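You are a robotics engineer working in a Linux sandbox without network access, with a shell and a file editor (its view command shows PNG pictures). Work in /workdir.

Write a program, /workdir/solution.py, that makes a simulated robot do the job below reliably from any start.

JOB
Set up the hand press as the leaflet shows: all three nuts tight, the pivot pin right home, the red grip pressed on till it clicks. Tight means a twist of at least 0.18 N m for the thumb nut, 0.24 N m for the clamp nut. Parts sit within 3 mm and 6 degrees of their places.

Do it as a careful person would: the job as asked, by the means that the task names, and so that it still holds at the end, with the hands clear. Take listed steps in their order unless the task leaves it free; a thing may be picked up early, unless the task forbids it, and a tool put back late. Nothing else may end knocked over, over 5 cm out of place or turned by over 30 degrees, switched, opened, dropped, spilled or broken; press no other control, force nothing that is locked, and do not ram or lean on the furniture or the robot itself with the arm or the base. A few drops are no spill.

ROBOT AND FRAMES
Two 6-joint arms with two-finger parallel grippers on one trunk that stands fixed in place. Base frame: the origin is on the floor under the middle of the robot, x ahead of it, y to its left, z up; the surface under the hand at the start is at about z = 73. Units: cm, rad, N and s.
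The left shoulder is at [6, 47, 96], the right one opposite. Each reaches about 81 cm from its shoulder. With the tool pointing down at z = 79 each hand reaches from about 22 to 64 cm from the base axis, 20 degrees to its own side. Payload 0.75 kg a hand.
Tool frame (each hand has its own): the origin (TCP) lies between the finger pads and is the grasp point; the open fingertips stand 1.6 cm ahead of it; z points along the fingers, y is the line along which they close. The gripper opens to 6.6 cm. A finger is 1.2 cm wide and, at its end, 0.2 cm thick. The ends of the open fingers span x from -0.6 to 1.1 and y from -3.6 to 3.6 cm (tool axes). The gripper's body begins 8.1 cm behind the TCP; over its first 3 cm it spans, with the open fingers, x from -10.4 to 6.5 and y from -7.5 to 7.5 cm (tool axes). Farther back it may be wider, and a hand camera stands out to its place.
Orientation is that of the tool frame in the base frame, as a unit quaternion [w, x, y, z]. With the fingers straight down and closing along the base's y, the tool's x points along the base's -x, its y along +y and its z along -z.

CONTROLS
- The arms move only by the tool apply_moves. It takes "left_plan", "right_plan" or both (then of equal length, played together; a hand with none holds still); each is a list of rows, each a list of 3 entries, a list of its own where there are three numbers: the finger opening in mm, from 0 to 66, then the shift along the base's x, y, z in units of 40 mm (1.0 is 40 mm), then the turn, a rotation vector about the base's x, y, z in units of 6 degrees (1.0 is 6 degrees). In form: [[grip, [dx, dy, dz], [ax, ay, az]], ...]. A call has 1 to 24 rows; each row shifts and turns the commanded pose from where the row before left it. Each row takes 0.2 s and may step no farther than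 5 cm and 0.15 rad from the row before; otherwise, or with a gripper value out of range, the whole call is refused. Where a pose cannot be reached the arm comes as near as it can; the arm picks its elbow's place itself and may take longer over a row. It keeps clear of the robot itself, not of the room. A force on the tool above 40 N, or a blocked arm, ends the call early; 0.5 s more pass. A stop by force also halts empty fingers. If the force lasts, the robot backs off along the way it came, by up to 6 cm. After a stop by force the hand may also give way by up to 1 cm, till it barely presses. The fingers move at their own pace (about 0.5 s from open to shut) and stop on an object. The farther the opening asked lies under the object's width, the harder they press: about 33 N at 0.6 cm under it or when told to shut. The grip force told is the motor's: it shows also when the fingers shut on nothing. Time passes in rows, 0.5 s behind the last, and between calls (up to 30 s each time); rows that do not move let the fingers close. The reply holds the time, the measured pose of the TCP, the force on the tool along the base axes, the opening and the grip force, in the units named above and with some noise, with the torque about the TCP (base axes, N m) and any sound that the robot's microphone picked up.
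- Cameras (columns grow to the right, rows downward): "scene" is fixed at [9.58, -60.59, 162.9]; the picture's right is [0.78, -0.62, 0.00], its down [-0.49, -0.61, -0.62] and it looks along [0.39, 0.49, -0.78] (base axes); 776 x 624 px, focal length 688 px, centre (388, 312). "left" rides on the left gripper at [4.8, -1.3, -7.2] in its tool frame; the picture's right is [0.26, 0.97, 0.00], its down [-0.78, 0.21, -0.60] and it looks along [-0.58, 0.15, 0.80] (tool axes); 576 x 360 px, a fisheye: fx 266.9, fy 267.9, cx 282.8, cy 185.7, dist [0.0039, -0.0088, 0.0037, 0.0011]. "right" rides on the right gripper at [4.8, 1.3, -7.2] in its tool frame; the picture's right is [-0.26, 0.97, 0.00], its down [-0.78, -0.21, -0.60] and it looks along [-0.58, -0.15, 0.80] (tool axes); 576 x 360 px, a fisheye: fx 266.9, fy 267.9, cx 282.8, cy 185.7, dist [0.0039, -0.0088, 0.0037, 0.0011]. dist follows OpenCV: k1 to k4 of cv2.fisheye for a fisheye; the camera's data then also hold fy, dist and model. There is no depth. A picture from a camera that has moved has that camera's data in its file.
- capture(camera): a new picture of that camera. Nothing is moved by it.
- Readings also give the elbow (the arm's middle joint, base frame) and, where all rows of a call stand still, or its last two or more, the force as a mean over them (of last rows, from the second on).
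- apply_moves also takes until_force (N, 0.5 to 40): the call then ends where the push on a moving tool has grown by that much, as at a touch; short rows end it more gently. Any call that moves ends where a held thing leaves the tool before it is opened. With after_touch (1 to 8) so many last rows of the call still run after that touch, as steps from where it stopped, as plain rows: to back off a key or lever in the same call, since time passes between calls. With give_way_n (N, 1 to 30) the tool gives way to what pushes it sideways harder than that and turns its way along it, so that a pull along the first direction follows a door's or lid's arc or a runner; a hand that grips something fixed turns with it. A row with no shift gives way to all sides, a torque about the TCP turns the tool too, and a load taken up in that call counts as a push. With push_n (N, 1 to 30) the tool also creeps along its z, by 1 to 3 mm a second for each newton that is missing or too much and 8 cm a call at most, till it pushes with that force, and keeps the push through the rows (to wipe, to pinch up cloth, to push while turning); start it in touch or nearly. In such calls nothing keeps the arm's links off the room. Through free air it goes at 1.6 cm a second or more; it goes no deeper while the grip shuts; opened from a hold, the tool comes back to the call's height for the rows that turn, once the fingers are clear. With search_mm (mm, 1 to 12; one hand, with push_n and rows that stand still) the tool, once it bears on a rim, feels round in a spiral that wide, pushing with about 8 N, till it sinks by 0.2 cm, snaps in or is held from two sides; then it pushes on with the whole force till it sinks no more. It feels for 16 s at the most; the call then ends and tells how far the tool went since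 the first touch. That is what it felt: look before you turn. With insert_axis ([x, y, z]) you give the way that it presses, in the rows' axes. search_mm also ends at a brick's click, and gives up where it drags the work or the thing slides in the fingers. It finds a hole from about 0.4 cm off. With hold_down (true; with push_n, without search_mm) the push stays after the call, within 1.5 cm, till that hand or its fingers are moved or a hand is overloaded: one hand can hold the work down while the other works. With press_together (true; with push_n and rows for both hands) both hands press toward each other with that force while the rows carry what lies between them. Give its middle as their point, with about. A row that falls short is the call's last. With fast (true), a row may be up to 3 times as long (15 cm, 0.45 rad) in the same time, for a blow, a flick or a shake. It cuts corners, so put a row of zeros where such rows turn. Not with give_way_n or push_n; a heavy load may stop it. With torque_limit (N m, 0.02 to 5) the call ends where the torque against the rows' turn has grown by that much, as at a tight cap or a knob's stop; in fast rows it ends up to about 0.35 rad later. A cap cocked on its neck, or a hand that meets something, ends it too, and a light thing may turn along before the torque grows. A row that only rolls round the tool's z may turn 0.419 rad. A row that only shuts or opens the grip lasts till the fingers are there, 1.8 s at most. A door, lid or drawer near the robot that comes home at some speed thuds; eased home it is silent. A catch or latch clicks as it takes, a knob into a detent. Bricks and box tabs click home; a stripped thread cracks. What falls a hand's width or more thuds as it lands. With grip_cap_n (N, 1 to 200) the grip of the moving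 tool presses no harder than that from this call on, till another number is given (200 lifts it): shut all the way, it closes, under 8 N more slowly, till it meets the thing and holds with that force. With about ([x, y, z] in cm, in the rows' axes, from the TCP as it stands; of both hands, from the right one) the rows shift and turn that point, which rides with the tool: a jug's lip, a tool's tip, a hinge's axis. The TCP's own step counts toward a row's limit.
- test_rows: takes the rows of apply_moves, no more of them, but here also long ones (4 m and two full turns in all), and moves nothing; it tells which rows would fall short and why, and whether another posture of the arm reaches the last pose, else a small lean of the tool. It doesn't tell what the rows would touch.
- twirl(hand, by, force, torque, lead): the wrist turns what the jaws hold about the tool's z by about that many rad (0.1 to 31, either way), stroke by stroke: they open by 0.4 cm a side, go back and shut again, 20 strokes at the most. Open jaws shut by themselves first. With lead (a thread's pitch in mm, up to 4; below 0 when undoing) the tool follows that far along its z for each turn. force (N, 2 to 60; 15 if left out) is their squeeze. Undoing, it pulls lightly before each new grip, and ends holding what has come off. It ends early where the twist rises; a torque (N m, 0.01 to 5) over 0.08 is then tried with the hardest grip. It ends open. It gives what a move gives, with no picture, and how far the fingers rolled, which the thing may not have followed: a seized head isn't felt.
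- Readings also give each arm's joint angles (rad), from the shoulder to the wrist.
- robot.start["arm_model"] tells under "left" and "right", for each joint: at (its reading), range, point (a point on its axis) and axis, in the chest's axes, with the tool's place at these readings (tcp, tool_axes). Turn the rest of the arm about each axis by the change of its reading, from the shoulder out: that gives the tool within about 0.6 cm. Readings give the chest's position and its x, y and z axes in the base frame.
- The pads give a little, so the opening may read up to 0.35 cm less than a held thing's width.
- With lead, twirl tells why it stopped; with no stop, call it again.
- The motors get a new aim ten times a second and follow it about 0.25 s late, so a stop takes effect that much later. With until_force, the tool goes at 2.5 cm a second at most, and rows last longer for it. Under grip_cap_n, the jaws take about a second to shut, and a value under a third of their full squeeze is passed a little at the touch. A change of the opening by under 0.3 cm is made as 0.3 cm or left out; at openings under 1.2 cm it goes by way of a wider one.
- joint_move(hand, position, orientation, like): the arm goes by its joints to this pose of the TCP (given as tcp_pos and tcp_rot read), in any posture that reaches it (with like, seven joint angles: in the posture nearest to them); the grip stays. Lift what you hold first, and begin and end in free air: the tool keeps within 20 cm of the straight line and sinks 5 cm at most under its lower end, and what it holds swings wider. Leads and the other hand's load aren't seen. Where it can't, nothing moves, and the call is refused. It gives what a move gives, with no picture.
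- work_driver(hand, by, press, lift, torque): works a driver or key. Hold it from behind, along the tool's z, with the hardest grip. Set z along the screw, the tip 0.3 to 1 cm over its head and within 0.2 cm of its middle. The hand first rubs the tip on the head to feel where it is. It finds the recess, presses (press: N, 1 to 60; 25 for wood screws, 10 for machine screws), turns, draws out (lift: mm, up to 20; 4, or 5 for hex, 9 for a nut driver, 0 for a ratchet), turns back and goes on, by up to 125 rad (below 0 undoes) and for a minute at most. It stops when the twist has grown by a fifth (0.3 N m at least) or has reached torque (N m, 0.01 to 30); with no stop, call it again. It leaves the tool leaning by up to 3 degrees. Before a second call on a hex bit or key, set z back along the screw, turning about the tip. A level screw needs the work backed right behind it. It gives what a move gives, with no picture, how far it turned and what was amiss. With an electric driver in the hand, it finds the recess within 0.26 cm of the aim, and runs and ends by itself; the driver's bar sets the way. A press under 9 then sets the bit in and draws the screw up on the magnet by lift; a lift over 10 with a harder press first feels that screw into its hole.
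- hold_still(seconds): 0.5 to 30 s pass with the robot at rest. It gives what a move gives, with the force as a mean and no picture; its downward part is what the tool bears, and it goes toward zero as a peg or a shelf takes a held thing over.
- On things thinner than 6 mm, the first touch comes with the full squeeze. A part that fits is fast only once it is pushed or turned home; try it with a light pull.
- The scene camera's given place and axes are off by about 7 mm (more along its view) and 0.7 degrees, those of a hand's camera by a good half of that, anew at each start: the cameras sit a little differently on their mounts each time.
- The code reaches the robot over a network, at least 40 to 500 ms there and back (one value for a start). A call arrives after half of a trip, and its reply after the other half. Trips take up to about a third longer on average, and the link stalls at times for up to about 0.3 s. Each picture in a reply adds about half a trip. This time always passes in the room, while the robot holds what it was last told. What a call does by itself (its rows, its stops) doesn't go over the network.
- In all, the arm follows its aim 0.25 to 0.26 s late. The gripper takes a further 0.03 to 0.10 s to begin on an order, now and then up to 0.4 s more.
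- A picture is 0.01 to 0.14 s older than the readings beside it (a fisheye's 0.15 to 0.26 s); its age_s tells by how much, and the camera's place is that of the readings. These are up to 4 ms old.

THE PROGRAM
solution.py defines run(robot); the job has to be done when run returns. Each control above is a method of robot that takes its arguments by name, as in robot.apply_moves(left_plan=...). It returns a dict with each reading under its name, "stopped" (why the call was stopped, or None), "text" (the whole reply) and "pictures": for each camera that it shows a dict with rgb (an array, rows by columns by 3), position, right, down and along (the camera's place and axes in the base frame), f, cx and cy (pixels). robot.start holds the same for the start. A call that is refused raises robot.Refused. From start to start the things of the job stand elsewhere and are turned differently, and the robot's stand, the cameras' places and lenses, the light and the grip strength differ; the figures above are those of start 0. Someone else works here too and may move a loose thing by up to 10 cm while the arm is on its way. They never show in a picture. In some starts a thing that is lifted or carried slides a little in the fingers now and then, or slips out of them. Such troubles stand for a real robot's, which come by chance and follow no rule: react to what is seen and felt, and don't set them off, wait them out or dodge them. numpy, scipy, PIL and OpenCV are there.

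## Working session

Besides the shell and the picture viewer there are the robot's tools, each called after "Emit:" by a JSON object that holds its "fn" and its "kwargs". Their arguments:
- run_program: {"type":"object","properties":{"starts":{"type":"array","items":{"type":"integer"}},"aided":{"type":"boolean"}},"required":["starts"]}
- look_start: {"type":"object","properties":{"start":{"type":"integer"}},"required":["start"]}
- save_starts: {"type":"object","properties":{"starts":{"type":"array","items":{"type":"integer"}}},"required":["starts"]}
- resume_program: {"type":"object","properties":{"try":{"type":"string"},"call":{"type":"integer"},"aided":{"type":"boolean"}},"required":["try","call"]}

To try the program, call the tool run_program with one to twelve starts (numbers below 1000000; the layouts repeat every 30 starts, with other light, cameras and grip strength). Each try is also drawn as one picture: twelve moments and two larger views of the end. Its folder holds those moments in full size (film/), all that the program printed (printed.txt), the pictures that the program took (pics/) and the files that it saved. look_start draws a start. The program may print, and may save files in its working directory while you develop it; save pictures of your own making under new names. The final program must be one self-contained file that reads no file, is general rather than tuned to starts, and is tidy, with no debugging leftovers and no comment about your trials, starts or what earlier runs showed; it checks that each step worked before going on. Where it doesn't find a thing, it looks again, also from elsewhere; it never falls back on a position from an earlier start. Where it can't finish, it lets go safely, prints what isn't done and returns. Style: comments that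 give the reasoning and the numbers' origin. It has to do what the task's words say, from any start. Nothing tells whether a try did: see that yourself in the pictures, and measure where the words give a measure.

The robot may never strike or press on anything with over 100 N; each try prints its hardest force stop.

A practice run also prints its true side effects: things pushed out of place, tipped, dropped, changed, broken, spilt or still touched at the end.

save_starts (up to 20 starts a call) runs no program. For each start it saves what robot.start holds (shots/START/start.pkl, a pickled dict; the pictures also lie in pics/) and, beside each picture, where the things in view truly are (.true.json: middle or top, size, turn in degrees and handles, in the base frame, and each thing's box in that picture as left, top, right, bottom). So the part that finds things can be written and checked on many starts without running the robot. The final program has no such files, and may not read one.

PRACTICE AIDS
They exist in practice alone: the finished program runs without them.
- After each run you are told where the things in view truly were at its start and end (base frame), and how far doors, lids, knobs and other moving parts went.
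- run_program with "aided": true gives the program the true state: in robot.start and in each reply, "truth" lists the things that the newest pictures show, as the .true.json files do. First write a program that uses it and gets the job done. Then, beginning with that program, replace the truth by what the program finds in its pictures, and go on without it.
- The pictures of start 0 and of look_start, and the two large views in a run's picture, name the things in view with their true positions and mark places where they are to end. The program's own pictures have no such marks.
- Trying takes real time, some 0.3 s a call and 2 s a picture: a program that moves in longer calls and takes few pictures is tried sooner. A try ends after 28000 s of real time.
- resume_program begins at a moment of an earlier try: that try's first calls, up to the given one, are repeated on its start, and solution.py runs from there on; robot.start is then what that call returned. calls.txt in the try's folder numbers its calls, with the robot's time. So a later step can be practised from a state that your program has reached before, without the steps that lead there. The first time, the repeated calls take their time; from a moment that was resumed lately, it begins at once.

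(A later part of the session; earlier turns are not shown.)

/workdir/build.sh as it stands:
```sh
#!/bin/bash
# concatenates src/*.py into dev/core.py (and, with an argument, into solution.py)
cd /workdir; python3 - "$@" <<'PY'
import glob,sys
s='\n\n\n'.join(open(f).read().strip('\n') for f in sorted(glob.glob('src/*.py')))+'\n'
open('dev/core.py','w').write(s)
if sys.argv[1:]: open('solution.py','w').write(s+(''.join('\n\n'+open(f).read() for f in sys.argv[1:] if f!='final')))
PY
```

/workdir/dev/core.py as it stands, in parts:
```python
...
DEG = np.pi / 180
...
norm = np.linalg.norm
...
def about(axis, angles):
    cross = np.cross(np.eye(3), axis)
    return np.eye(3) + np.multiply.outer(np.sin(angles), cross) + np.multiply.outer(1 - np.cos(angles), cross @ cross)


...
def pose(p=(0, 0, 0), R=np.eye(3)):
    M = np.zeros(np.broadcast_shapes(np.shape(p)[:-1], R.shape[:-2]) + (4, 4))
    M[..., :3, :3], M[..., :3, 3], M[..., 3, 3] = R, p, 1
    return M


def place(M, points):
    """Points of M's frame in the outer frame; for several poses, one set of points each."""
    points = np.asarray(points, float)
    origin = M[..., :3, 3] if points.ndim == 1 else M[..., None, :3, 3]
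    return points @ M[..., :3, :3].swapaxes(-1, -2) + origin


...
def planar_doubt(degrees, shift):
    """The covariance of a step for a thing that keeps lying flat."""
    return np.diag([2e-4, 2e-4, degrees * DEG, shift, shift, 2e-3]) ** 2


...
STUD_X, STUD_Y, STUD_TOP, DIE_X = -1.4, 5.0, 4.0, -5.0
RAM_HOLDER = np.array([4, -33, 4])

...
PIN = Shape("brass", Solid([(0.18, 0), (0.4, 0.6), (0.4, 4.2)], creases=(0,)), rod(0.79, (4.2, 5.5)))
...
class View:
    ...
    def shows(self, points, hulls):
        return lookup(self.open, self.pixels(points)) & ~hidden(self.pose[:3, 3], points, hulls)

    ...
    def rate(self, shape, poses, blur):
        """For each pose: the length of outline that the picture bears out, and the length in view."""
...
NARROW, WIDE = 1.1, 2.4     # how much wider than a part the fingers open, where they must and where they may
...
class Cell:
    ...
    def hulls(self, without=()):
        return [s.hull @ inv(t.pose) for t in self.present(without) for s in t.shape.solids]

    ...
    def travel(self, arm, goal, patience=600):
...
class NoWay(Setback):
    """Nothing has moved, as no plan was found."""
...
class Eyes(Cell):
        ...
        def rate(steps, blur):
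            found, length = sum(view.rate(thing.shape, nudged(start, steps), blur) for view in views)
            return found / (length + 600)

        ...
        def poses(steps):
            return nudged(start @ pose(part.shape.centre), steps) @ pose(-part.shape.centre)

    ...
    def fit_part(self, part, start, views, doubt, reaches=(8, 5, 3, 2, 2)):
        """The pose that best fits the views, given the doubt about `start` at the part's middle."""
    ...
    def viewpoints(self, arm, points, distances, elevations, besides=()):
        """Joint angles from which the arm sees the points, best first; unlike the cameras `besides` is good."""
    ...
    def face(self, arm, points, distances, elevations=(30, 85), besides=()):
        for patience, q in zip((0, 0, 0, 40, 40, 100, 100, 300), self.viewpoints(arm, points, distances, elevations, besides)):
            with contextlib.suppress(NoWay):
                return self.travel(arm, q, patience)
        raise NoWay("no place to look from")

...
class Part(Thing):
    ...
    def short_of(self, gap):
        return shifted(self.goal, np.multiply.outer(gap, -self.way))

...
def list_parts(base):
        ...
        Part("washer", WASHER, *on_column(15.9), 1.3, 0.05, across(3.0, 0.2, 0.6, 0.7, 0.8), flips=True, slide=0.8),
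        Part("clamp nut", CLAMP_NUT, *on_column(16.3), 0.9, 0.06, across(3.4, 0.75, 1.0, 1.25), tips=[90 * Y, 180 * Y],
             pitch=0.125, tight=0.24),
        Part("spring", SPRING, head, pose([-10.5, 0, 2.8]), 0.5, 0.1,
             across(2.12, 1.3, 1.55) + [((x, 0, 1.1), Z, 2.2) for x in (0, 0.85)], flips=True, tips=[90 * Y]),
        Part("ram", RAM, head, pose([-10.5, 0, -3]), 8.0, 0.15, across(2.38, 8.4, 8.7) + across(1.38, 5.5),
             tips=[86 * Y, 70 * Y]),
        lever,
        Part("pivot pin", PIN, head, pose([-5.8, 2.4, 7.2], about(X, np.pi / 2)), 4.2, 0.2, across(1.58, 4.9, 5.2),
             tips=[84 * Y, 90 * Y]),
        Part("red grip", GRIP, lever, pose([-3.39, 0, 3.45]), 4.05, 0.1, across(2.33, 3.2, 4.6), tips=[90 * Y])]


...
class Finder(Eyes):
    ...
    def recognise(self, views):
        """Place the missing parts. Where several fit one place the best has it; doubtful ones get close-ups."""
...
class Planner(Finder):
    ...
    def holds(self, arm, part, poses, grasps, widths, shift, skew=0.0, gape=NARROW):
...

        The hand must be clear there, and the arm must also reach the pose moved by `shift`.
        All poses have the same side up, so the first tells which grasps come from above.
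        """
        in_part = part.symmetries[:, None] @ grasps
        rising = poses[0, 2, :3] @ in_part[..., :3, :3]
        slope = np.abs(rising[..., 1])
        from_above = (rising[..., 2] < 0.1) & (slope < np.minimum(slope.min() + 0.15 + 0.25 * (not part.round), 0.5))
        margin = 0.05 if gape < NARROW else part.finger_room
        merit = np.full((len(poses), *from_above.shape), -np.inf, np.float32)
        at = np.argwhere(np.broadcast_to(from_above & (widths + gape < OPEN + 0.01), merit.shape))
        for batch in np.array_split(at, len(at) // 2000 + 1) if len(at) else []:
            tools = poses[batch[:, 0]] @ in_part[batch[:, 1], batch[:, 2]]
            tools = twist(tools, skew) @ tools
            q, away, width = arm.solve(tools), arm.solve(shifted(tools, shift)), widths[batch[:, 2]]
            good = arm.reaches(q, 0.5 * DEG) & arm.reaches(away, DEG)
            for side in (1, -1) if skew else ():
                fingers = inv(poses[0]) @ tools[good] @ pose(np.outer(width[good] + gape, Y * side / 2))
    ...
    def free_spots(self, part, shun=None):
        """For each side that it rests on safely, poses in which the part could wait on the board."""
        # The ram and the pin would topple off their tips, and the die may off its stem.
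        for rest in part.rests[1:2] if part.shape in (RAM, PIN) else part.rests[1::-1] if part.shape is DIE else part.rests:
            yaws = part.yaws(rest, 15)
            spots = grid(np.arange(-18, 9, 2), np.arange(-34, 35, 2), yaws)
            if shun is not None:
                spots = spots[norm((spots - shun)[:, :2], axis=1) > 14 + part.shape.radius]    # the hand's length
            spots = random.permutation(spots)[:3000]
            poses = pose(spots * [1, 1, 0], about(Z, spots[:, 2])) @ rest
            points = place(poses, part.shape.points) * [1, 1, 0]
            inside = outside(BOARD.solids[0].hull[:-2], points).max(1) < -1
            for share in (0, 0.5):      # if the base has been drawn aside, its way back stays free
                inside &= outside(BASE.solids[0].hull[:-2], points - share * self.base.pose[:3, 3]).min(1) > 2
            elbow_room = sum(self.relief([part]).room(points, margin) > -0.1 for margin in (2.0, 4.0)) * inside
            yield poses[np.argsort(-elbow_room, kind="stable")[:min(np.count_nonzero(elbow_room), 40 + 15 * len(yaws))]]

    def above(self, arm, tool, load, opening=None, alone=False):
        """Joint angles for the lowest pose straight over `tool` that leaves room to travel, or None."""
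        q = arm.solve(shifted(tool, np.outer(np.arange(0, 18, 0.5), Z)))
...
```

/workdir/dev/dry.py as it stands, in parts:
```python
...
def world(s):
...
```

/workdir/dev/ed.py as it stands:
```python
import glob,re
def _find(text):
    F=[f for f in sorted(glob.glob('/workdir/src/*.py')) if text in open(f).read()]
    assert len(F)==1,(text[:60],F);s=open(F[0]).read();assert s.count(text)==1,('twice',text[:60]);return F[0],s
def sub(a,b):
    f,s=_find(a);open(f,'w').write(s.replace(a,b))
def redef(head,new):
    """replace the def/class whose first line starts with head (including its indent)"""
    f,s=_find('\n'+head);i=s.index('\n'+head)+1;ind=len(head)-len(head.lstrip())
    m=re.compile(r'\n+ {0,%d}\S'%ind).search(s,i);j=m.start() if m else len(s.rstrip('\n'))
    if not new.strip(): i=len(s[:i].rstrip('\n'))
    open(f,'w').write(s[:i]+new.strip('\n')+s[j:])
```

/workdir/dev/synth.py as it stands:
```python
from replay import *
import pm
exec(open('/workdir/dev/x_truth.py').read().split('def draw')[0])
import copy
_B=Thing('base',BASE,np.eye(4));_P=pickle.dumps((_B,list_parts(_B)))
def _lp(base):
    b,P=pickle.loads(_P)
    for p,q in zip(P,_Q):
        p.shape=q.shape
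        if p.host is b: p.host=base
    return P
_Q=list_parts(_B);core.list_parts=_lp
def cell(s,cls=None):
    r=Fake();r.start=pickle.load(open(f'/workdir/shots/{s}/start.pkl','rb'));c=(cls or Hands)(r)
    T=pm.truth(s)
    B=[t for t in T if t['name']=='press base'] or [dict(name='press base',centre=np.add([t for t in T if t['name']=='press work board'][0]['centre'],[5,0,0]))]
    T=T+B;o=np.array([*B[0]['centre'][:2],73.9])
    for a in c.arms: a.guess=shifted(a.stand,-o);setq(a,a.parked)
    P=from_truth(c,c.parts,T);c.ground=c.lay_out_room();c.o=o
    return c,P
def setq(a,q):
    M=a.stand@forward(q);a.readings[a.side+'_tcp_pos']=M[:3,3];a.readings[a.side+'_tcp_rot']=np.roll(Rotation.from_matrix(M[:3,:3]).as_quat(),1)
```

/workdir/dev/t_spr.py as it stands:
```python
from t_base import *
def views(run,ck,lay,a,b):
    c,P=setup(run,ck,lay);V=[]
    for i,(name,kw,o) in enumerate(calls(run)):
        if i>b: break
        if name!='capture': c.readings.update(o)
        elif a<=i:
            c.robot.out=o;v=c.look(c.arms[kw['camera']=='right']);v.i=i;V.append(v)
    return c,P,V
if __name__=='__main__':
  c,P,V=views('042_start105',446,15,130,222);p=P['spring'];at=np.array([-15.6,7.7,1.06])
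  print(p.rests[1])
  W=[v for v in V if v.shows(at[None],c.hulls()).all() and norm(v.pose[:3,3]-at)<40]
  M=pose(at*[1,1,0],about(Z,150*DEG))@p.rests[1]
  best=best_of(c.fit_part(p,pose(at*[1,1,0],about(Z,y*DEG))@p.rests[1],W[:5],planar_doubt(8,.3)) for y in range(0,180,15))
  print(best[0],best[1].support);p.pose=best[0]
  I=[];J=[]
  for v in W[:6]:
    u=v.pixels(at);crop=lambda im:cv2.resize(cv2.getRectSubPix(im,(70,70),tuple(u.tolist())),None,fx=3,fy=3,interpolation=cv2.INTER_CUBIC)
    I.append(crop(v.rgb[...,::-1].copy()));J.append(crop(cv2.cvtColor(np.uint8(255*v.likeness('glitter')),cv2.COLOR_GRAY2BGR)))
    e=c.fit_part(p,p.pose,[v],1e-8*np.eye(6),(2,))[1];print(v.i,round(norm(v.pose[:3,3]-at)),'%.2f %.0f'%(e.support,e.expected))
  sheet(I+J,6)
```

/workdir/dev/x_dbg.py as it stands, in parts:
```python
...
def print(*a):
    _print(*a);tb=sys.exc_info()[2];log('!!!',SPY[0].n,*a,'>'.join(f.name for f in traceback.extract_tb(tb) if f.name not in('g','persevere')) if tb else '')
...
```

```bash
cd /workdir; cat > tmp/e1.py <<'E'
from ed import *
sub('''        margin = 0.05 if gape < NARROW else part.finger_room
''','''        low = abs(poses[0, 2, 2]) < 0.5 and place(poses[0], part.shape.vertices)[:, 2].max() < 1.7     # a fallen pin or lever
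        margin = 0.05 if gape < NARROW or low else part.finger_room
''')
E
PYTHONPATH=dev python3 tmp/e1.py; ./build.sh
cat > dev/t_pin.py <<'E'
from dry import *
for s in map(int,sys.argv[1:]):
  c,P=world(s);o=[]
  for n in ('lever','pivot pin'):
    p=P[n]
    for e in c.parts[:c.parts.index(p)]: e.pose,e.fitted=e.goal,True
    last,turn=c.rate(p,p.short_of([p.slide]),(p.slide-p.standoff)*p.way);o.append((n,np.isfinite(last[0]).sum(1),(last[0]>last.max()-1).sum(1)))
    last[last<last.max()-1]=-np.inf
    if n!='lever': o.append(np.unique((np.arcsin(p.grasps[np.isfinite(last[0]).any(0)][:,2,2])/DEG).round()))
    for sp in c.free_spots(p):
        m=c.rate(p,sp,c.LIFT,last[0])[0];o.append(np.isfinite(m).any(2).sum(0))
  print(s,*o,flush=True)
E
(./py t_pin.py $(seq 0 14) > tmp/all1.txt &); ./py t_pin.py $(seq 15 29) > tmp/all2.txt; sleep 8; cat tmp/all1.txt tmp/all2.txt | sed 's/array//g'
```

```text
0 ('lever', ([215, 348]), ([146, 308])) [234 123] [308   0] [ 0 33] ('pivot pin', ([ 0, 33]), ([ 0, 32])) [-90. -84. -78. -72. -66. -60. -54. -48. -42. -36. -30. -24. -18. -12.] [  0 101]
1 ('lever', ([294, 259]), ([255, 229])) [275 115] [276   0] [ 0 66] ('pivot pin', ([ 0, 13]), ([ 0, 13])) [-90. -84. -78. -72. -66. -60. -36. -30. -24.] [ 0 83]
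2 ('lever', ([233, 373]), ([176, 325])) [265 187] [266   0] [ 0 76] ('pivot pin', ([ 0, 34]), ([ 0, 34])) [-90. -84. -78. -72. -66. -60. -54. -48. -42. -36. -30. -24. -18. -12.  -6.] [  0 153]
3 ('lever', ([234, 274]), ([179, 235])) [240  88] [247   0] [ 0 35] ('pivot pin', ([ 0, 25]), ([ 0, 25])) [-90. -84. -78. -72. -66. -60. -54. -48. -42. -36. -30.] [ 0 82]
4 ('lever', ([307, 270]), ([275, 235])) [317  71] [337   0] [ 0 28] ('pivot pin', ([ 0, 29]), ([ 0, 25])) [-90. -84. -78. -72. -66. -60. -54. -48. -42. -36. -30.] [ 0 56]
5 ('lever', ([307, 267]), ([276, 225])) [281 100] [297   0] [ 0 55] ('pivot pin', ([ 0, 11]), ([ 0, 11])) [-90. -84. -78. -72. -66. -60. -30.] [0 0]
6 ('lever', ([222, 265]), ([171, 234])) [246  96] [250   0] [ 0 40] ('pivot pin', ([ 0, 24]), ([ 0, 24])) [-90. -84. -78. -72. -66. -60. -54. -48. -42. -36. -30.] [ 0 55]
7 ('lever', ([300, 337]), ([264, 301])) [304 124] [305   0] [ 0 79] ('pivot pin', ([ 0, 34]), ([ 0, 33])) [-90. -84. -78. -72. -66. -60. -54. -48. -42. -36. -30. -24. -18. -12.] [  0 113]
8 ('lever', ([214, 333]), ([174, 299])) [227 123] [285   0] [ 0 45] ('pivot pin', ([ 0, 16]), ([ 0, 16])) [-90. -84. -78. -72. -66. -60. -54. -36. -30. -24. -18. -12.] [  0 106]
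9 ('lever', ([307, 270]), ([275, 235])) [335  76] [347   0] [ 0 14] ('pivot pin', ([ 0, 29]), ([ 0, 25])) [-90. -84. -78. -72. -66. -60. -54. -48. -42. -36. -30.] [ 0 70]
10 ('lever', ([307, 270]), ([275, 235])) [321  66] [337   0] [ 0 42] ('pivot pin', ([ 0, 29]), ([ 0, 25])) [-90. -84. -78. -72. -66. -60. -54. -48. -42. -36. -30.] [ 0 56]
11 ('lever', ([307, 280]), ([277, 239])) [335  75] [358   0] [ 0 21] ('pivot pin', ([ 0, 28]), ([ 0, 27])) [-90. -84. -78. -72. -66. -60. -54. -48. -42. -36. -30. -24.] [ 0 59]
12 ('lever', ([274, 234]), ([235, 179])) [302  56] [315   0] [ 0 24] ('pivot pin', ([ 0, 17]), ([ 0, 16])) [-90. -84. -78. -72. -66. -60. -54. -48. -42.] [0 0]
13 ('lever', ([307, 270]), ([273, 227])) [299  89] [300   0] [ 0 48] ('pivot pin', ([ 0, 11]), ([ 0, 10])) [-90. -84. -78. -72. -66. -30.] [0 0]
14 ('lever', ([307, 270]), ([275, 235])) [338  70] [352   0] [ 0 18] ('pivot pin', ([ 0, 29]), ([ 0, 25])) [-90. -84. -78. -72. -66. -60. -54. -48. -42. -36. -30.] [ 0 54]
15 ('lever', ([327, 286]), ([291, 249])) [302 117] [304   0] [ 0 71] ('pivot pin', ([ 0, 31]), ([ 0, 31])) [-90. -84. -78. -72. -66. -60. -54. -48. -42. -36. -30. -24. -18.] [  0 120]
16 ('lever', ([234, 274]), ([179, 235])) [250  96] [235   0] [ 0 35] ('pivot pin', ([ 0, 25]), ([ 0, 25])) [-90. -84. -78. -72. -66. -60. -54. -48. -42. -36. -30.] [ 0 62]
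17 ('lever', ([307, 270]), ([275, 235])) [295  99] [288   0] [ 0 48] ('pivot pin', ([ 0, 29]), ([ 0, 25])) [-90. -84. -78. -72. -66. -60. -54. -48. -42. -36. -30.] [ 0 74]
18 ('lever', ([301, 270]), ([258, 232])) [280  96] [275   0] [ 0 57] ('pivot pin', ([ 0, 29]), ([ 0, 25])) [-90. -84. -78. -72. -66. -60. -54. -48. -42. -36. -30.] [ 0 78]
19 ('lever', ([307, 270]), ([275, 235])) [314  78] [327   0] [ 0 39] ('pivot pin', ([ 0, 29]), ([ 0, 25])) [-90. -84. -78. -72. -66. -60. -54. -48. -42. -36. -30.] [ 0 55]
20 ('lever', ([281, 307]), ([241, 275])) [278 100] [291   0] [ 0 55] ('pivot pin', ([ 0, 32]), ([ 0, 31])) [-90. -84. -78. -72. -66. -60. -54. -48. -42. -36. -30. -24. -18.] [  0 107]
21 ('lever', ([270, 296]), ([233, 263])) [296 105] [303   0] [ 0 44] ('pivot pin', ([ 0, 31]), ([ 0, 31])) [-90. -84. -78. -72. -66. -60. -54. -48. -42. -36. -30. -24. -18.] [ 0 93]
22 ('lever', ([223, 263]), ([185, 227])) [265  78] [284   0] [ 0 27] ('pivot pin', ([ 0, 24]), ([ 0, 24])) [-90. -84. -78. -72. -66. -60. -54. -48. -42. -36. -30.] [ 0 57]
23 ('lever', ([292, 337]), ([255, 301])) [303 122] [315   0] [ 0 51] ('pivot pin', ([ 0, 35]), ([ 0, 34])) [-90. -84. -78. -72. -66. -60. -54. -48. -42. -36. -30. -24. -18. -12.] [  0 116]
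24 ('lever', ([307, 270]), ([275, 235])) [318  81] [320   0] [ 0 35] ('pivot pin', ([ 0, 29]), ([ 0, 25])) [-90. -84. -78. -72. -66. -60. -54. -48. -42. -36. -30.] [ 0 60]
25 ('lever', ([307, 270]), ([275, 235])) [309  79] [332   0] [ 0 49] ('pivot pin', ([ 0, 29]), ([ 0, 25])) [-90. -84. -78. -72. -66. -60. -54. -48. -42. -36. -30.] [ 0 54]
26 ('lever', ([274, 234]), ([235, 179])) [272  78] [254   0] [ 0 34] ('pivot pin', ([ 0, 20]), ([ 0, 19])) [-90. -84. -78. -72. -66. -60. -54. -48. -42.] [0 0]
27 ('lever', ([215, 348]), ([146, 308])) [193 155] [266   0] [ 0 75] ('pivot pin', ([ 0, 33]), ([ 0, 32])) [-90. -84. -78. -72. -66. -60. -54. -48. -42. -36. -30. -24. -18. -12.] [  0 148]
28 ('lever', ([307, 270]), ([275, 235])) [316  64] [321   0] [ 0 31] ('pivot pin', ([ 0, 29]), ([ 0, 25])) [-90. -84. -78. -72. -66. -60. -54. -48. -42. -36. -30.] [ 0 52]
29 ('lever', ([215, 348]), ([146, 308])) [212 170] [265   0] [  0 109] ('pivot pin', ([ 0, 33]), ([ 0, 32])) [-90. -84. -78. -72. -66. -60. -54. -48. -42. -36. -30. -24. -18. -12.] [  0 155]
```

```bash
cd /workdir; cat > dev/t_x.py <<'E'
from dry import *
for s in (0,1,2,3,5,12):
    c,P=world(s);print(P['pivot pin'].pose[:3,2:].T.round(2).ravel())
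E
./py t_x.py; cat dev/t_find2.py; (for s in 1 3; do timeout 100 ./py t_all.py $s lever; done > tmp/all1.txt 2>&1 &) ; for s in 2 4 6; do timeout 100 ./py t_all.py $s lever; done > tmp/all2.txt 2>&1; cat tmp/all1.txt tmp/all2.txt
```

```text
[  0.    -1.     0.   -16.   -25.85   1.6 ]
[ -0.01  -1.     0.   -15.92 -25.84   1.59]
[  0.    -1.     0.   -16.   -25.85   1.6 ]
[  0.    -1.     0.   -16.   -25.85   1.6 ]
[ -0.03  -1.    -0.   -15.84 -25.85   1.56]
[  0.    -1.     0.   -16.   -25.85   1.6 ]
from t_spr import *
import re
for run in sys.argv[1:]:
    d='/workdir/runs/'+run;s=int(run.split('start')[1]);ck=sorted(int(f.split('ck')[-1][:-4]) for f in glob.glob(d+'/ck*.pkl'))[1]
    n=int(re.search(r'(\d+) survey',open(d+'/log.txt').read())[1])
    c,P,V=views(run,ck,s%30,14,ck);old={p.name:p.pose for p in c.parts};t0=time.process_time()
    for p in c.parts: p.pose=None
    W=[v for v in V if v.i>n];CU=[]
    def cu(sh,M):
        CU.append(1);w=[v for v in W if norm(v.pose[:3,3]-M[:3,3])<33 and v.shows(place(M,sh.points),[]).mean()>.8][:2]
        for v in w: W.remove(v)
        return w
    c.close_ups=cu;c.recognise([v for v in V if v.i<=n]);out=[]
    for p in c.parts:
        D=lambda:min(norm(p.centre-place(M,p.shape.centre))+p.turn_between(M,p.pose) for k,M in old.items() if P[k].shape is p.shape)
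        if p.pose is None or D()>.3: out.append('| %s %s '%(p.name,'MISSING' if p.pose is None else 'd%.1f %s tilt %.0f'%(D(),p.centre.round(1),angle(p.pose[:3,2],Z)/DEG)))
    print(s,'cpu %.0f'%(time.process_time()-t0),len(CU),*out,flush=True)
5 lever 0 [-9. 13.] L ok 1s
5 lever 1 [-16. -13.] rrL ok 28s
5 lever 2 [-13.  19.] lL ok 7s
7 lever 0 [-6. 12.] lR ok 10s
7 lever 1 [-7. 27.] L ok 1s
6 lever 0 [-14.   7.] L ok 2s
6 lever 1 [-19.   2.] rR ok 5s
6 lever 2 [-1. 25.] llR ok 22s
8 lever 0 [-9. 17.] R ok 1s
8 lever 1 [-2. 31.] lL ok 6s
8 lever 2 [ -3. -26.] R ok 2s
13 lever 0 [-18. -24.] R ok 1s
13 lever 1 [ 4. 16.] L ok 1s
13 lever 2 [ 3. 16.] lL ok 8s
```

```bash
cd /workdir; cat > tmp/e1.py <<'E'
from ed import *
sub('''40 + 15 * len(yaws))]]
''','''40 + 15 * len(yaws))]]
        if part.shape is PIN:       # in its cradle a hand gets at it from more sides than on the board
            yield pose(PIN_CRADLE, about(X, np.pi / 2))[None]
''')
sub('RAM_HOLDER = np.array([4, -33, 4])','RAM_HOLDER, PIN_CRADLE = np.array([4, -33, 4]), np.array([-16, -25.6, 1.6])')
E
PYTHONPATH=dev python3 tmp/e1.py; ./build.sh
cat > dev/t_cn.py <<'E'
from t_spr import *
c,P,V=views('044_start171',1085,21,1140,1270);at=np.array([4.7,-17.9,1.]);p=P['clamp nut'];p.pose=None
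W=sorted([v for v in V if v.shows(at[None],c.hulls()).all()],key=lambda v:norm(v.pose[:3,3]-at));print([(v.i,round(norm(v.pose[:3,3]-at))) for v in W])
for k in (0,2):
    M,e=c.fit_part(p,pose(at*[1,1,0])@p.rests[k],W[:3],planar_doubt(3,.3));print(k,M[:3,3].round(2),'%.2f %.0f %.0f merit %.1f'%(e.support,e.found,e.expected,e.merit))
c.close_ups=lambda *a:[];c.recognise(V);print(p.pose)
E
./py t_cn.py & timeout 100 ./py t_all.py 1 pin; wait; (./py t_find2.py $(ls runs | grep '^047' | head -6) > tmp/all1.txt 2>&1 &); ./py t_find2.py $(ls runs | grep '^047' | tail -6); sleep 10; cat tmp/all1.txt
```

```text
5 pivot pin 1 [-12.  13.] lrR ok 4s
[(1215, 23), (1232, 23), (1249, 33)]
0 [  4.66 -17.96   0.  ] 0.72 73 100 merit 43.1
2 [  4.66 -17.97   2.  ] 0.77 94 121 merit 58.0
[[ -1.    -0.01  -0.08   4.68]
 [ -0.02   0.99   0.12 -18.03]
 [  0.08   0.13  -0.99   2.15]
 [  0.     0.     0.     1.  ]]
201 cpu 26 2
203 cpu 18 0
206 cpu 30 2
207 cpu 21 1
208 cpu 23 1
209 cpu 31 3
184 cpu 25 2
190 cpu 22 2
194 cpu 13 0
197 cpu 15 0
199 cpu 17 0 | washer d0.4 [-16.   15.9   0.9] tilt 0 
200 cpu 20 1
```

```bash
cd /workdir; cat > tmp/e1.py <<'E'
from ed import *
redef('    def face(','''    def face(self, arm, points, distances, elevations=(30, 85), besides=()):
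        for farther in (1, 1.3):
            choice = self.viewpoints(arm, points, np.multiply(distances, farther), elevations, besides)
            for patience, q in zip((0, 0, 0, 40, 40, 100, 100, 300), choice):
                with contextlib.suppress(NoWay):
                    return self.travel(arm, q, patience)
        raise NoWay("no place to look from")
''')
E
PYTHONPATH=dev python3 tmp/e1.py; ./build.sh
(timeout 280 ./py t_find2.py $(ls runs | grep '^044' | head -8) > tmp/all1.txt 2>&1 &); timeout 280 ./py t_find2.py $(ls runs | grep '^043' | head -8) 2>&1; sleep 5; cat tmp/all1.txt; cat src/l_nuts.py
```

```text
120 cpu 18 0
121 cpu 18 0
122 cpu 23 1
123 cpu 21 1
126 cpu 53 5
128 cpu 18 0
129 cpu 16 0
132 cpu 15 0
151 cpu 16 0
153 cpu 18 1
155 cpu 42 3
156 cpu 25 2
157 cpu 19 1
161 cpu 23 2
163 cpu 45 4
# ---------------------------------------------------------------- the nuts

class Wrench(Fitter):
    """Turns nuts with the whole arm. With the wrist alone it can't: they are too far for an upright hand."""
    STEP = 6 * DEG
    ELBOW = 47 * DEG    # any straighter, its friction reads as nearly the 40 N at which the robot stops
    TURNS = pose(R=about(Z, -STEP * np.arange(60)))

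    def sweeps(self, arm, nut, grasps, most, steady=False):
        """For each turn of the nut and each grasp, how many clockwise steps the hand can make from there.

        `steady` rules out that the shoulder reverses on the way, as its friction then shoves the press.
        """
        tools = (pose(nut.goal[:3, 3]) @ self.TURNS[:, None] @ grasps).reshape(-1, 4, 4)
        q = arm.solve(tools)
        good = arm.reaches(q, 3 * DEG) & (q[:, 2] > self.ELBOW)
        good[good] = self.clear(arm, q[good], 0.1, nut.widths[0] + NARROW, [nut], alone=True, beside=0.6)
        q, good = q.reshape(len(self.TURNS), -1, 6), good.reshape(len(self.TURNS), -1)
        change = np.roll(q, -1, 0) - q
        good &= np.roll(good, -1, 0) & (np.abs(change).max(2) < 20 * DEG)
        if steady:
            good &= change[..., 1] > 0
        runs = np.zeros(good.shape, int)
        for _ in range(most):
            runs = (np.roll(runs, -1, 0) + 1) * good
        runs = runs + good * (0.1 * np.cos(q[..., 5]) + np.minimum(q[..., 2], 1.1) - 0.9)   # camera on top, elbow bent
        return runs * arm.reaches(arm.solve(shifted(tools, 8 * Z))).reshape(runs.shape)     # it comes from above

    def best_stroke(self, nut, most, steady=False):
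        """The arm, and its tool's poses relative to the nut's foot, for the longest firm stroke."""
        runs = np.array([self.sweeps(arm, nut, nut.grasps, most, steady) for arm in self.arms])
        a, start, g = np.unravel_index((np.log(runs + 0.1) + 0.5 * nut.merits).argmax(), runs.shape)
        if runs[a, start, g] < 3:
            raise Setback(f"no hand can turn the {nut.name}")
        return self.arms[a], np.roll(self.TURNS, -start, 0)[:round(runs[a, start, g]) + 1] @ nut.grasps[g]

    def start_nut(self, arm):
        """Set the nut on its stud and give it a first stroke, bearing down, so that the thread catches."""
        nut = arm.load
        arm.in_hand = arm.in_hand @ inv(self.TURNS[self.sweeps(arm, nut, inv(arm.in_hand)[None], 6).argmax()])
        self.enter(arm)
        count = round(self.sweeps(arm, nut, inv(arm.in_hand)[None], 15)[0, 0])
        foot = arm.tool(arm.planned if arm.astray else arm.q) @ arm.in_hand
        arm.follow(arm.solve(shifted(foot, -0.15 * Z) @ self.TURNS[:count + 1] @ inv(arm.in_hand)))
        way_back = (nut.short_of(nut.entry - 0.2) - arm.tool() @ arm.in_hand)[:3, 3]
        if way_back[2] < -0.3:      # the hand has risen, perhaps with the nut
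            arm.feed(shifted(arm.tool(), way_back), -Z, 0.2, nut.play)

    def strokes(self, nut, arm, stroke):
        """Each time, bring the open hand to the stroke's start, wherever the press now stands; yield its path.

        The working hand's camera may face away from the base, so the other hand watches that.
        """
        def path(lift):
            return shifted(stroke, nut.pose[:3, 3] + lift * Z)

        self.park(self.other(arm))
        arm.opening = nut.widths[0] + NARROW
        self.hover(arm, path(0)[0])
        try:
            arm.claimed = arm.solve(path(0))[::2]
            self.face(self.other(arm), place(self.base.pose, BASE.points), (24, 38), (35, 80))
        finally:
            arm.claimed = []
        self.look(arm)
        while True:
            self.watch_base(arm)
            if arm.feed(path(0)[0], -Z, 0, 0.1) > 0.4:
                raise Setback(f"the fingers don't get round the {nut.name}")
            yield arm.solve(path(0))
            back = arm.solve(path(0.4))
            reached = np.abs(back - arm.q).sum(1).argmin()      # the stroke may have ended early
            if arm.astray:
                self.rise(arm)
                self.hover(arm, path(0)[0])
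            elif arm.follow(back[reached::-1]):
                raise Setback("the hand met something")

    def watch_base(self, arm):
        """Returns the base's turn."""
        self.jostle()
        self.look(self.other(arm))
        return rotvec(self.base.pose[:3, :3])[2]

    def pinch(self, nut, arm, force):
        for _ in range(2):
            arm.grip(0, force)
            if abs(arm.width - nut.widths[0]) < 0.4:
                return
        raise Setback(f"the {nut.name} isn't between the fingers")

    def run_down(self, nut):
        """Spin the nut down to its seat. A light grip slips before it drags the loose base about."""
        gap, force = self.examine(nut), 5
        while gap > 0.1:
            arm, stroke = self.best_stroke(nut, 22)
            advance = 0.88 * nut.pitch * (len(stroke) - 1) / len(self.TURNS)    # the rest is lost to slip
            for path in itertools.islice(self.strokes(nut, arm, stroke), round(gap / advance)):
                self.pinch(nut, arm, force)
                arm.follow(path)
                arm.grip(nut.widths[0] + NARROW)
                nut.pose = nut.short_of(max(nut.misfit(nut.pose)[0] - advance, 0))
            self.rise(arm)
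            before, gap = gap, self.examine(nut)
            if gap < 0.6 * before:
                nut.fast = True
            elif gap < 0.18:        # it no longer sinks, and is home as far as pictures can tell
                break
            elif force < 20:
                force *= 2.2
            else:
                nut.fitted = nut.fast
                raise Setback(f"the {nut.name} doesn't run down its thread")
        nut.fast = True

    def tighten(self, nut):
        """Turn with the hardest grip till the twist has twice been far over what is asked, or four times over it.

        The motors' friction shows in the torque, but alike at the same point of each stroke,
        so a stroke with open fingers gives the zero. To turn the base along on the board takes
        about 0.3 N m, or 0.4 with the head on; that too shows a tight nut, and ends the stroke.
        """
        def twist_at(q):
            arm.follow([q])
            return arm.read("ft_torque")[2]

        arm, stroke = self.best_stroke(nut, 8, steady=True)
        strokes = self.strokes(nut, arm, stroke)
        idle = [twist_at(q) for q in next(strokes)[1:]]
        tight = 0
        for path in itertools.islice(strokes, 24):
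            self.pinch(nut, arm, 200)
            twists, yaw, dragged = [0], rotvec(self.base.pose[:3, :3])[2], False
            for q, zero in zip(path[1:], idle):
                twists.append(twist_at(q) - zero)
                dragged = twists[-1] > 0.7 * nut.tight and self.watch_base(arm) < yaw - 2.5 * DEG
                if np.mean(twists[-2:]) > 1.45 * nut.tight or dragged or self.readings["stopped"]:
                    break
            arm.grip(nut.widths[0] + NARROW)
            tight += 1 if max(twists) > 1.6 * nut.tight or dragged else 0.5 * (max(twists) > 1.2 * nut.tight)
            if tight >= 2:
                return self.rise(arm)
        raise Setback(f"the {nut.name} doesn't get tight")
```

```bash
cd /workdir; cat src/f_arm.py; head -40 src/a_math.py
```

```text
# ---------------------------------------------------------------- one arm

def loft(sections, spacing):
    """Points on the skin of a body with the cross sections [(z, x0, x1, y0, y1), ...]."""
    def spaced(a, b):
        return np.linspace(a, b, int(np.ceil(np.abs(b - a).max() / spacing)) + 1)

    sections, points = np.array(sections, float), []
    for z, x0, x1, y0, y1 in np.vstack([spaced(a, b) for a, b in zip(sections, sections[1:])]):
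        points += [p for p in grid(spaced(x0, x1), spaced(y0, y1), [z])
                   if p[0] in (x0, x1) or p[1] in (y0, y1) or z in sections[[0, -1], 0]]
    return np.unique(points, axis=0)


def hull_of(points):
    return np.unique(ConvexHull(points).equations.round(3), axis=0)


OPEN = 6.6
NARROW, WIDE = 1.1, 2.4     # how much wider than a part the fingers open, where they must and where they may
# The hand in its tool frame, from its outlines in pictures; a finger's y counts from its pad.
PAD = loft([(-1, -1.15, 1.5, 0, 0), (1.62, -0.15, 0.9, 0, 0)], 0.15)
FINGERTIP = loft([(-2, -1.65, 1.8, 0.3, 1.9), (0.45, -0.65, 1.15, 0, 0.8), (1.62, -0.15, 0.9, 0, 0.25)], 0.62)
FINGER_ROOT = loft([(-7, -2.4, 2.4, 0.6, 2.8), (-5.2, -3, 3, 0.6, 2.8), (-2, -1.65, 1.8, 0.3, 1.9)], 1.7)
PALM = [loft(sections, 1.9) for sections in (
    [(-10, -2.9, 2.3, -7.5, 7.5), (-7.1, -2.8, 2.3, -7.5, 7.5)],                                    # rail
    [(-9.3, 3.5, 5.3, -2.5, 2.5), (-8.2, 3.5, 6.5, -2.5, 2.5), (-7.1, 3.8, 5.7, -2.5, 2.5)],        # camera
    [(-13.8, -8.2, -5, -2.6, 2.6), (-11.6, -11.7, -5, -2.6, 2.6), (-9.4, -10.7, -5, -2.6, 2.6)],    # bracket
    [(-15, -3.6, 3, -3.5, 3.5), (-8.3, -4, 2.2, -3.3, 3.9)])]                                       # motor
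PALM.append(loft([(-23, -3.5, 3.5, -3.5, 3.5), (-15, -3.5, 3.5, -3.5, 3.5)], 3.5))                  # wrist
CAMERA_MOUNTS = {"left": pose([4.838, -1.275, -7.23], rot([-0.5437, -0.4183, 1.2648])),
                 "right": pose([4.838, 1.275, -7.23], rot([-0.4481, -0.5825, 1.7599]))}
FOREARM_POINTS = loft([(-3, -3.5, 3.5, -3.5, 3.5), (FOREARM, -3.5, 3.5, -3.5, 3.5)], 4)


def both_fingers(points, opening):
    return [(points + Y * opening / 2) * [1, side, 1] for side in (1, -1)]


class Arm:
    """Relates an arm's readings to where its hand truly is in the board's frame, and moves it.

    Joint angles q are always as the motors read them. The truth differs by 18 fixed errors: of
    the joints' zeros, the shoulder's place and the camera's mount. Each picture refines them.
    """
    # Within the joints' ranges the elbow stays bent and doesn't swing back, where a wall may be,
    # and the wrist stays clear of its flip at zero. Far parts need all of the shoulder's 70 degrees.
    LOWEST = np.array([-100, -15, 22, -172, 10, -172]) * DEG
    HIGHEST = np.array([100, 70, 160, 172, 115, 172]) * DEG
    # How large the fixed errors may be, and what they leave unexplained in one picture.
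    SPREAD = np.diag([*np.array([1, 0.7, 0.7, 3, 3, 3, 0.3, 0.3, 2]) * DEG, 6, 6, 0.5,
                      *[0.3 * DEG] * 3, 0.4, 0.4, 0.4]) ** 2
    WOBBLE = np.diag([0.08 * DEG] * 3 + [0.04] * 3) ** 2
    strength = 1050     # N cm; the shoulder lifts 1065 and stalls at 1155
    HOLDS = 1245        # under more than 1260 it sinks

    def __init__(self, cell, side):
        self.cell, self.robot, self.readings, self.side = cell, cell.robot, cell.readings, side
        self.sign = 1 if side == "left" else -1
        self.stand = pose([6, 47 * self.sign, 96])
        self.lens = Lens(self.robot.start["pictures"][side])
        self.mount = CAMERA_MOUNTS[side]
        self.disagreements = []
        # Until it is seen, the press may be anywhere that both arms reach, on a board on the table.
        self.guess = shifted(self.stand, [-50, 0, -73 + TABLE])
        self.errors, self.covariance, self.sightings = np.zeros(18), self.SPREAD, []
        self.parked = np.array([-8 * self.sign, -11, 102, 0, 72, 0]) * DEG
        self.opening, self.load, self.in_hand = OPEN, None, None
        self.claimed = []       # joint angles that it is about to pass through
        self.forget_aim()

    def forget_aim(self):
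        """Rows only add to the motors' aim, so the arm reckons it along; `drift` counts the calls since it was known.

        After a stop the robot aims at where the hand is, plus some two thirds of the lead against sag.
        """
        self.aim, self.planned = self.q + 0.65 * self.leads(self.q, 0.5), self.q
        self.rising, self.trim, self.drift = np.full(6, 0.5), np.zeros(6), np.inf

    @property
    def astray(self):
        return self.drift > 60      # by then the reckoning is about 3 mm out

    def read(self, name):
        return np.array(self.readings[f"{self.side}_{name}"])

    def tcp_read(self):
        return pose(self.read("tcp_pos"), Rotation.from_quat(np.roll(self.read("tcp_rot"), -1)).as_matrix())

    def capture(self):
        """A picture and the joint angles at which it was taken."""
        picture = self.robot.capture(camera=self.side)["pictures"][self.side]
        axes = rot(rotvec(np.transpose([picture[k] for k in ("right", "down", "along")])))
        tool = pose(picture["position"], axes) @ inv(self.mount)
        # Pictures and readings disagree on the tool's place by a steady millimetre or so.
        self.disagreements.append((self.tcp_read() - tool)[:3, 3])
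        return picture["rgb"], inverse(inv(self.stand) @ shifted(tool, np.median(self.disagreements, axis=0)))

    @property
    def q(self):
        return inverse(inv(self.stand) @ self.tcp_read())   # the TCP is read more finely than the joints

    @property
    def width(self):
        return float(self.read("gripper_width"))

    @property
    def is_parked(self):
        return np.abs(self.q - self.parked).max() < 0.1

    @property
    def laden(self):
        return self.load is not None and self.load.shape is HEAD    # about 3.7 N; no other part weighs much

    @property
    def overstrained(self):
        return self.laden and self.strain(self.q, True) > 1

    @property
    def shoulder(self):
        return nudged(self.guess, self.errors[6:12])

    def tool(self, q=None):
        return self.shoulder @ forward((self.q if q is None else q) + self.errors[:6])

    def solve(self, tool):
        return inverse(inv(self.shoulder) @ tool) - self.errors[:6]

    def reaches(self, q, spare=0.0):
        # Rolled far round, the hand's bracket meets the forearm unless the wrist is fairly straight.
        bracket = q[..., 4] + spare < np.interp(np.abs(q[..., 5]), [60 * DEG, 90 * DEG], [115 * DEG, 77 * DEG])
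        return (q > self.LOWEST + spare).all(-1) & (q < self.HIGHEST - spare).all(-1) & bracket

    def strain(self, q, laden):
        """The weight on the shoulder, as a share of what its motor can lift. It can hold and lower more."""
        elbow, wrist, tool = links(q)
        levers = norm(np.stack([elbow, wrist, tool[..., :3, 3]], -2)[..., :2], axis=-1)
        return levers @ [8.2, 7.85, 4.3 + 3.7 * laden] / self.strength

    def expect_less(self):
        self.strength = max(0.97 * self.strength, 960)

    def camera(self, q, errors):
        return (nudged(self.guess, errors[..., 6:12]) @ forward(q + errors[..., :6])
                @ nudged(self.mount, errors[..., 12:]))

    def camera_slopes(self, qs):
        """For each of the joint angles, the camera's pose and its steps per unit of each error."""
        trials = self.errors + 1e-5 * np.eye(19, 18, -1)
        cameras = self.camera(np.repeat(qs, 19, axis=0), np.tile(trials, (len(qs), 1)))
        steps = step_to(np.repeat(cameras[::19], 19, axis=0), cameras) / 1e-5
        return cameras[::19], steps.reshape(-1, 19, 6)[:, 1:].swapaxes(1, 2)

    def camera_doubt(self, q):
        J = self.camera_slopes([q])[1][0]
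        return J @ self.covariance @ J.T + self.WOBBLE

    def learn(self, q, camera, information):
        """Fit the errors anew to all camera poses found so far; one that doesn't agree counts less."""
        self.sightings.append((q, camera, inv(inv(information) + self.WOBBLE)))
        qs, cameras, weights = map(np.array, zip(*self.sightings))
        for tolerance in (1e4, 100, 12, 12):
            expected, J = self.camera_slopes(qs)
            misses = step_to(expected, cameras)[..., None]
            pull = J.swapaxes(1, 2) @ weights / (1 + misses.swapaxes(1, 2) @ weights @ misses / tolerance)
            self.covariance = inv((pull @ J).sum(0) + inv(self.SPREAD))
            self.errors += self.covariance @ ((pull @ misses).sum(0)[:, 0] - inv(self.SPREAD) @ self.errors)

    def load_points(self):
        return None if self.load is None else place(self.in_hand, self.load.shape.points)

    def fingers(self):
        return both_fingers(FINGERTIP, self.width) + both_fingers(FINGER_ROOT, self.width)

    def forearm(self, q):
        elbow, wrist, _ = links(q + self.errors[:6])
        return self.shoulder @ pose(elbow, turn_onto(Z, wrist - elbow))

    def bodies(self, q=None):
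        q = self.q if q is None else q
        return [place(self.tool(q), b) for b in self.fingers() + PALM] + [place(self.forearm(q), FOREARM_POINTS)]

    def bulk(self):
        load = [place(self.tool(), self.load_points())] if self.load else []
        return np.vstack([body for q in (self.q, *self.claimed) for body in self.bodies(q)] + load)

    def leads(self, q, rising):
        """How far the motors' aim must lead the joints against friction and sag, as measured in free air."""
        reach = norm(links(q)[1][:2])
        down = np.array([-0.14, 0.15 - 0.0586 * reach, -0.8, -0.2, -0.2, -0.2])
        up = np.array([0.14, np.interp(reach, [40, 54, 58], [0, -0.4, -0.8]), 0.06, 0.16, 0.16, 0.16])
        if self.laden:
            sag = jacobian(forward, q)[5] * [0, 0.023, 0.01, 0.075, 0.075, 0.075]   # degrees per cm of lever
            down, up = down + sag - 0.35 * np.abs(sag), up + sag + 0.35 * np.abs(sag)
        return (down + rising * (up - down)) * DEG

    def jump(self, q):
        """Go by the joints. Unlike rows, this tells the motors' aim outright and picks the posture."""
        aim = q + self.leads(q, 0.5)
        M = self.stand @ forward(aim)
        like = np.insert(q * [-self.sign, 1, 1, -self.sign, 1, -self.sign], 2, 0)
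        self.readings.update(self.robot.joint_move(
            hand=self.side, position=M[:3, 3].tolist(), like=like.tolist(),
            orientation=np.roll(Rotation.from_matrix(M[:3, :3]).as_quat(), 1).tolist()))
        self.aim, self.planned, self.drift = aim, q, 0
        self.send([aim])

    def send(self, aims, **options):
        """Play joint aims as rows. Returns why the robot stopped early, or None."""
        aims = np.array(aims)
        for part in np.array_split(aims, -(-len(aims) // 24)):
            poses = forward(np.vstack([self.aim, part]))
            rows = [[10 * self.opening, (s[3:] / 4).tolist(), (s[:3] / (6 * DEG)).tolist()]
                    for s in step_to(poses[:-1], poses[1:])]
            self.readings.update(self.robot.apply_moves(**{self.side + "_plan": rows}, **options))
            self.aim = part[-1]
            self.drift += np.inf if "out of reach" in self.readings["text"] else 1
            if self.readings["stopped"] or "push_n" in options:
                for arm in self.cell.arms:
                    arm.forget_aim()
                break
        if self.load and (self.width < 0.25 or "left the tool" in str(self.readings["stopped"])):
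            lost, self.load = self.load, None
            lost.pose = self.tool() @ self.in_hand
            lost.lose()
            raise Setback(f"the {lost.name} slipped out")
        return self.readings["stopped"]

    def follow(self, path, rest=False):
        """Move through joint angles. Returns why the robot stopped early, or None.

        A joint creeps on toward the middle of its friction band; `rest` ends there, so that it stays.
        """
        aims, last = [self.aim], self.planned
        for q in path:
            moving = np.abs(q - last) > 0.015 * DEG
            self.rising, last = np.where(moving, q > last, self.rising), np.where(moving, q, last)
            aims.append(q + self.trim + self.leads(q, self.rising))
        self.planned = path[-1]
        if rest:
            self.rising = np.full(6, 0.5)
            aims += [aims[-1]] * 2 + [self.planned + self.trim + self.leads(self.planned, self.rising)] * 2
        return self.send(spaced_out(aims, 4.8, 0.145))

    def grip(self, opening, force=200):
        self.opening = opening
        self.send([self.aim] * 2, grip_cap_n=force)

    def glide(self, goal, pace=0.5, **options):
        """Move the tool in a straight line, by `pace` a row."""
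        start = self.tool(self.planned)
        step = step_to(start, goal)
        count = int(max(norm(step[3:]) / pace, norm(step[:3]) / 0.08)) + 1
        return self.follow(self.solve(nudged(start, np.outer(np.arange(1, count + 1) / count, step))), **options)

    def withdraw(self, goal, way, pace=1.0):
        """Glide to the goal, and on along `way` by as much as friction has held the hand back."""
        stopped = self.glide(goal, pace)
        for _ in range(4):
            lag = (goal - self.tool())[:3, 3] @ way
            if lag > 0.4 and not stopped:
                stopped = self.glide(shifted(self.tool(self.planned), min(lag, 1.5) * way), pace)

    def steer(self, goal, way, tolerance):
        """Trim the aim toward the line that leads to the goal along `way`. True if the hand is on it.

        Within about 1.5 mm the hand doesn't answer its aim, and then it moves in jerks, so the
        trim changes in small steps. What counts is the load's front end.
        """
        front = self.in_hand if self.load else np.eye(4)
        turn, shift = step_to(self.tool() @ front, goal @ front).reshape(2, 3)
        aside, askew = shift - (shift @ way) * way, norm(turn) > 0.45 * DEG + tolerance / 12
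        shift = unit(aside) * np.clip(0.7 * norm(aside), 0.04, 0.3) * (norm(aside) > 0.6 * tolerance)
        step = np.r_[0.5 * turn * askew, shift * [1, 1, 1.4]]   # the band is much the widest in height
        self.trim += self.solve(nudged(self.tool(self.planned) @ front, step) @ inv(front)) - self.planned
        return norm(aside) < tolerance and not askew

    def feed(self, goal, way, mouth, tolerance, force=4.0):
        """Go on along `way`, step by step. Returns how far short of the goal the hand got stuck.

        From `mouth` short of the goal the hand may touch, and by then it has to be on the line.
        Friction alone stalls it too, so it counts as stuck only once it also presses `force` harder
        than when it last moved freely. Sinking freely, it reads 3.5 N, less the load.
        """
        def short(q):
            return (goal - self.tool(q))[:3, 3] @ way

        def resistance():
            return max(-self.read("wrist_force") @ way, (3.7 * self.laden - 3.5) * way[2])

        left, aimed = short(self.q), short(self.planned)
        on_line = shifted(goal, -aimed * way)
        if norm(step_to(self.tool(self.planned), on_line) * [12, 12, 12, 1, 1, 1]) > 0.4:
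            self.glide(on_line)
        self.planned = self.solve(on_line)      # a move any smaller would only reverse the joints' friction
        free_aim, free_resistance, pauses = aimed, resistance(), 0
        while left > 0.06 and pauses < 24 and left - aimed < 3:
            urged, enough = free_aim - aimed, force + 10 * (left > mouth + 0.15)
            if urged > 0.3 and resistance() > free_resistance + enough or urged > 0.45 * enough:
                break
            step = min(np.clip(0.5 * abs(left - mouth), 0.2, 0.8), max(left, 0.12))
            if mouth - 0.15 < left and not self.steer(goal, way, tolerance * (1 + pauses / 20)) and left < mouth + 0.45:
                step, pauses = 0, pauses + 1
            if self.glide(shifted(goal, (step - aimed) * way), pace=0.41):
                pauses += 12    # with the arm far out, friction alone may read as the robot's limit of 40 N
            before, left, aimed = left, short(self.q), short(self.planned)
            if before - left > max(0.08, 0.5 * step):
                free_aim, free_resistance = aimed, resistance()
        return left

    def push(self, way, force, rows=3, **options):
        """Let the robot press along `way`, which has another direction in its own readings."""
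        axis = unit(step_to(forward(self.q), forward(self.solve(shifted(self.tool(), 0.5 * way))))[3:])
        return self.send([self.aim] * rows, push_n=force, insert_axis=axis.tolist(), **options)


def steadied(a, b):
    """Joint angles from a to b such that the tool turns evenly about one axis, and so doesn't dip."""
    wrists, (first, last) = links(np.linspace(a, b, 7))[1], forward([a, b])[:, :3, :3]
    turns = rot(np.linspace(0, rotvec(last @ first.T), 7)) @ first
    return inverse(pose(wrists, turns) @ pose(WRIST_TO_TCP * Z))


def spaced_out(corners, shift, turn):
    """Joint angles after the first of `corners` and through the rest, in bounded steps of the tool."""
    path = []
    for a, b in zip(corners, corners[1:]):
        poses = forward(np.linspace(a, b, 9))
        steps = step_to(poses[:-1], poses[1:])
        count = int(8 * max(norm(steps[:, 3:], axis=1).max() / shift, norm(steps[:, :3], axis=1).max() / turn,
                            np.abs(b - a).max() / 8 / 0.2)) + 1
        path += list(np.linspace(a, b, count + 1)[1:])
import contextlib
import dataclasses
import functools
import itertools
import types

import cv2
import numpy as np
from scipy.linalg import block_diag
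from scipy.spatial import ConvexHull, cKDTree
from scipy.spatial.transform import Rotation

# Lengths are in cm, angles in rad, forces in N. A pose is a 4 x 4 matrix.
# The helpers take single values or stacks of them.

DEG = np.pi / 180
X, Y, Z = np.eye(3)
norm = np.linalg.norm
inv = np.linalg.inv
random = np.random.default_rng(0)


def unit(v):
    return v / np.maximum(norm(v, axis=-1, keepdims=True), 1e-12)


def dot(a, b):
    return (a * b).sum(-1)


def angle(a, b):
    return np.arccos(np.clip(dot(unit(a), unit(b)), -1, 1))


def rot(v):
    return Rotation.from_rotvec(v).as_matrix()


def rotvec(R):
    return Rotation.from_matrix(R).as_rotvec()
```

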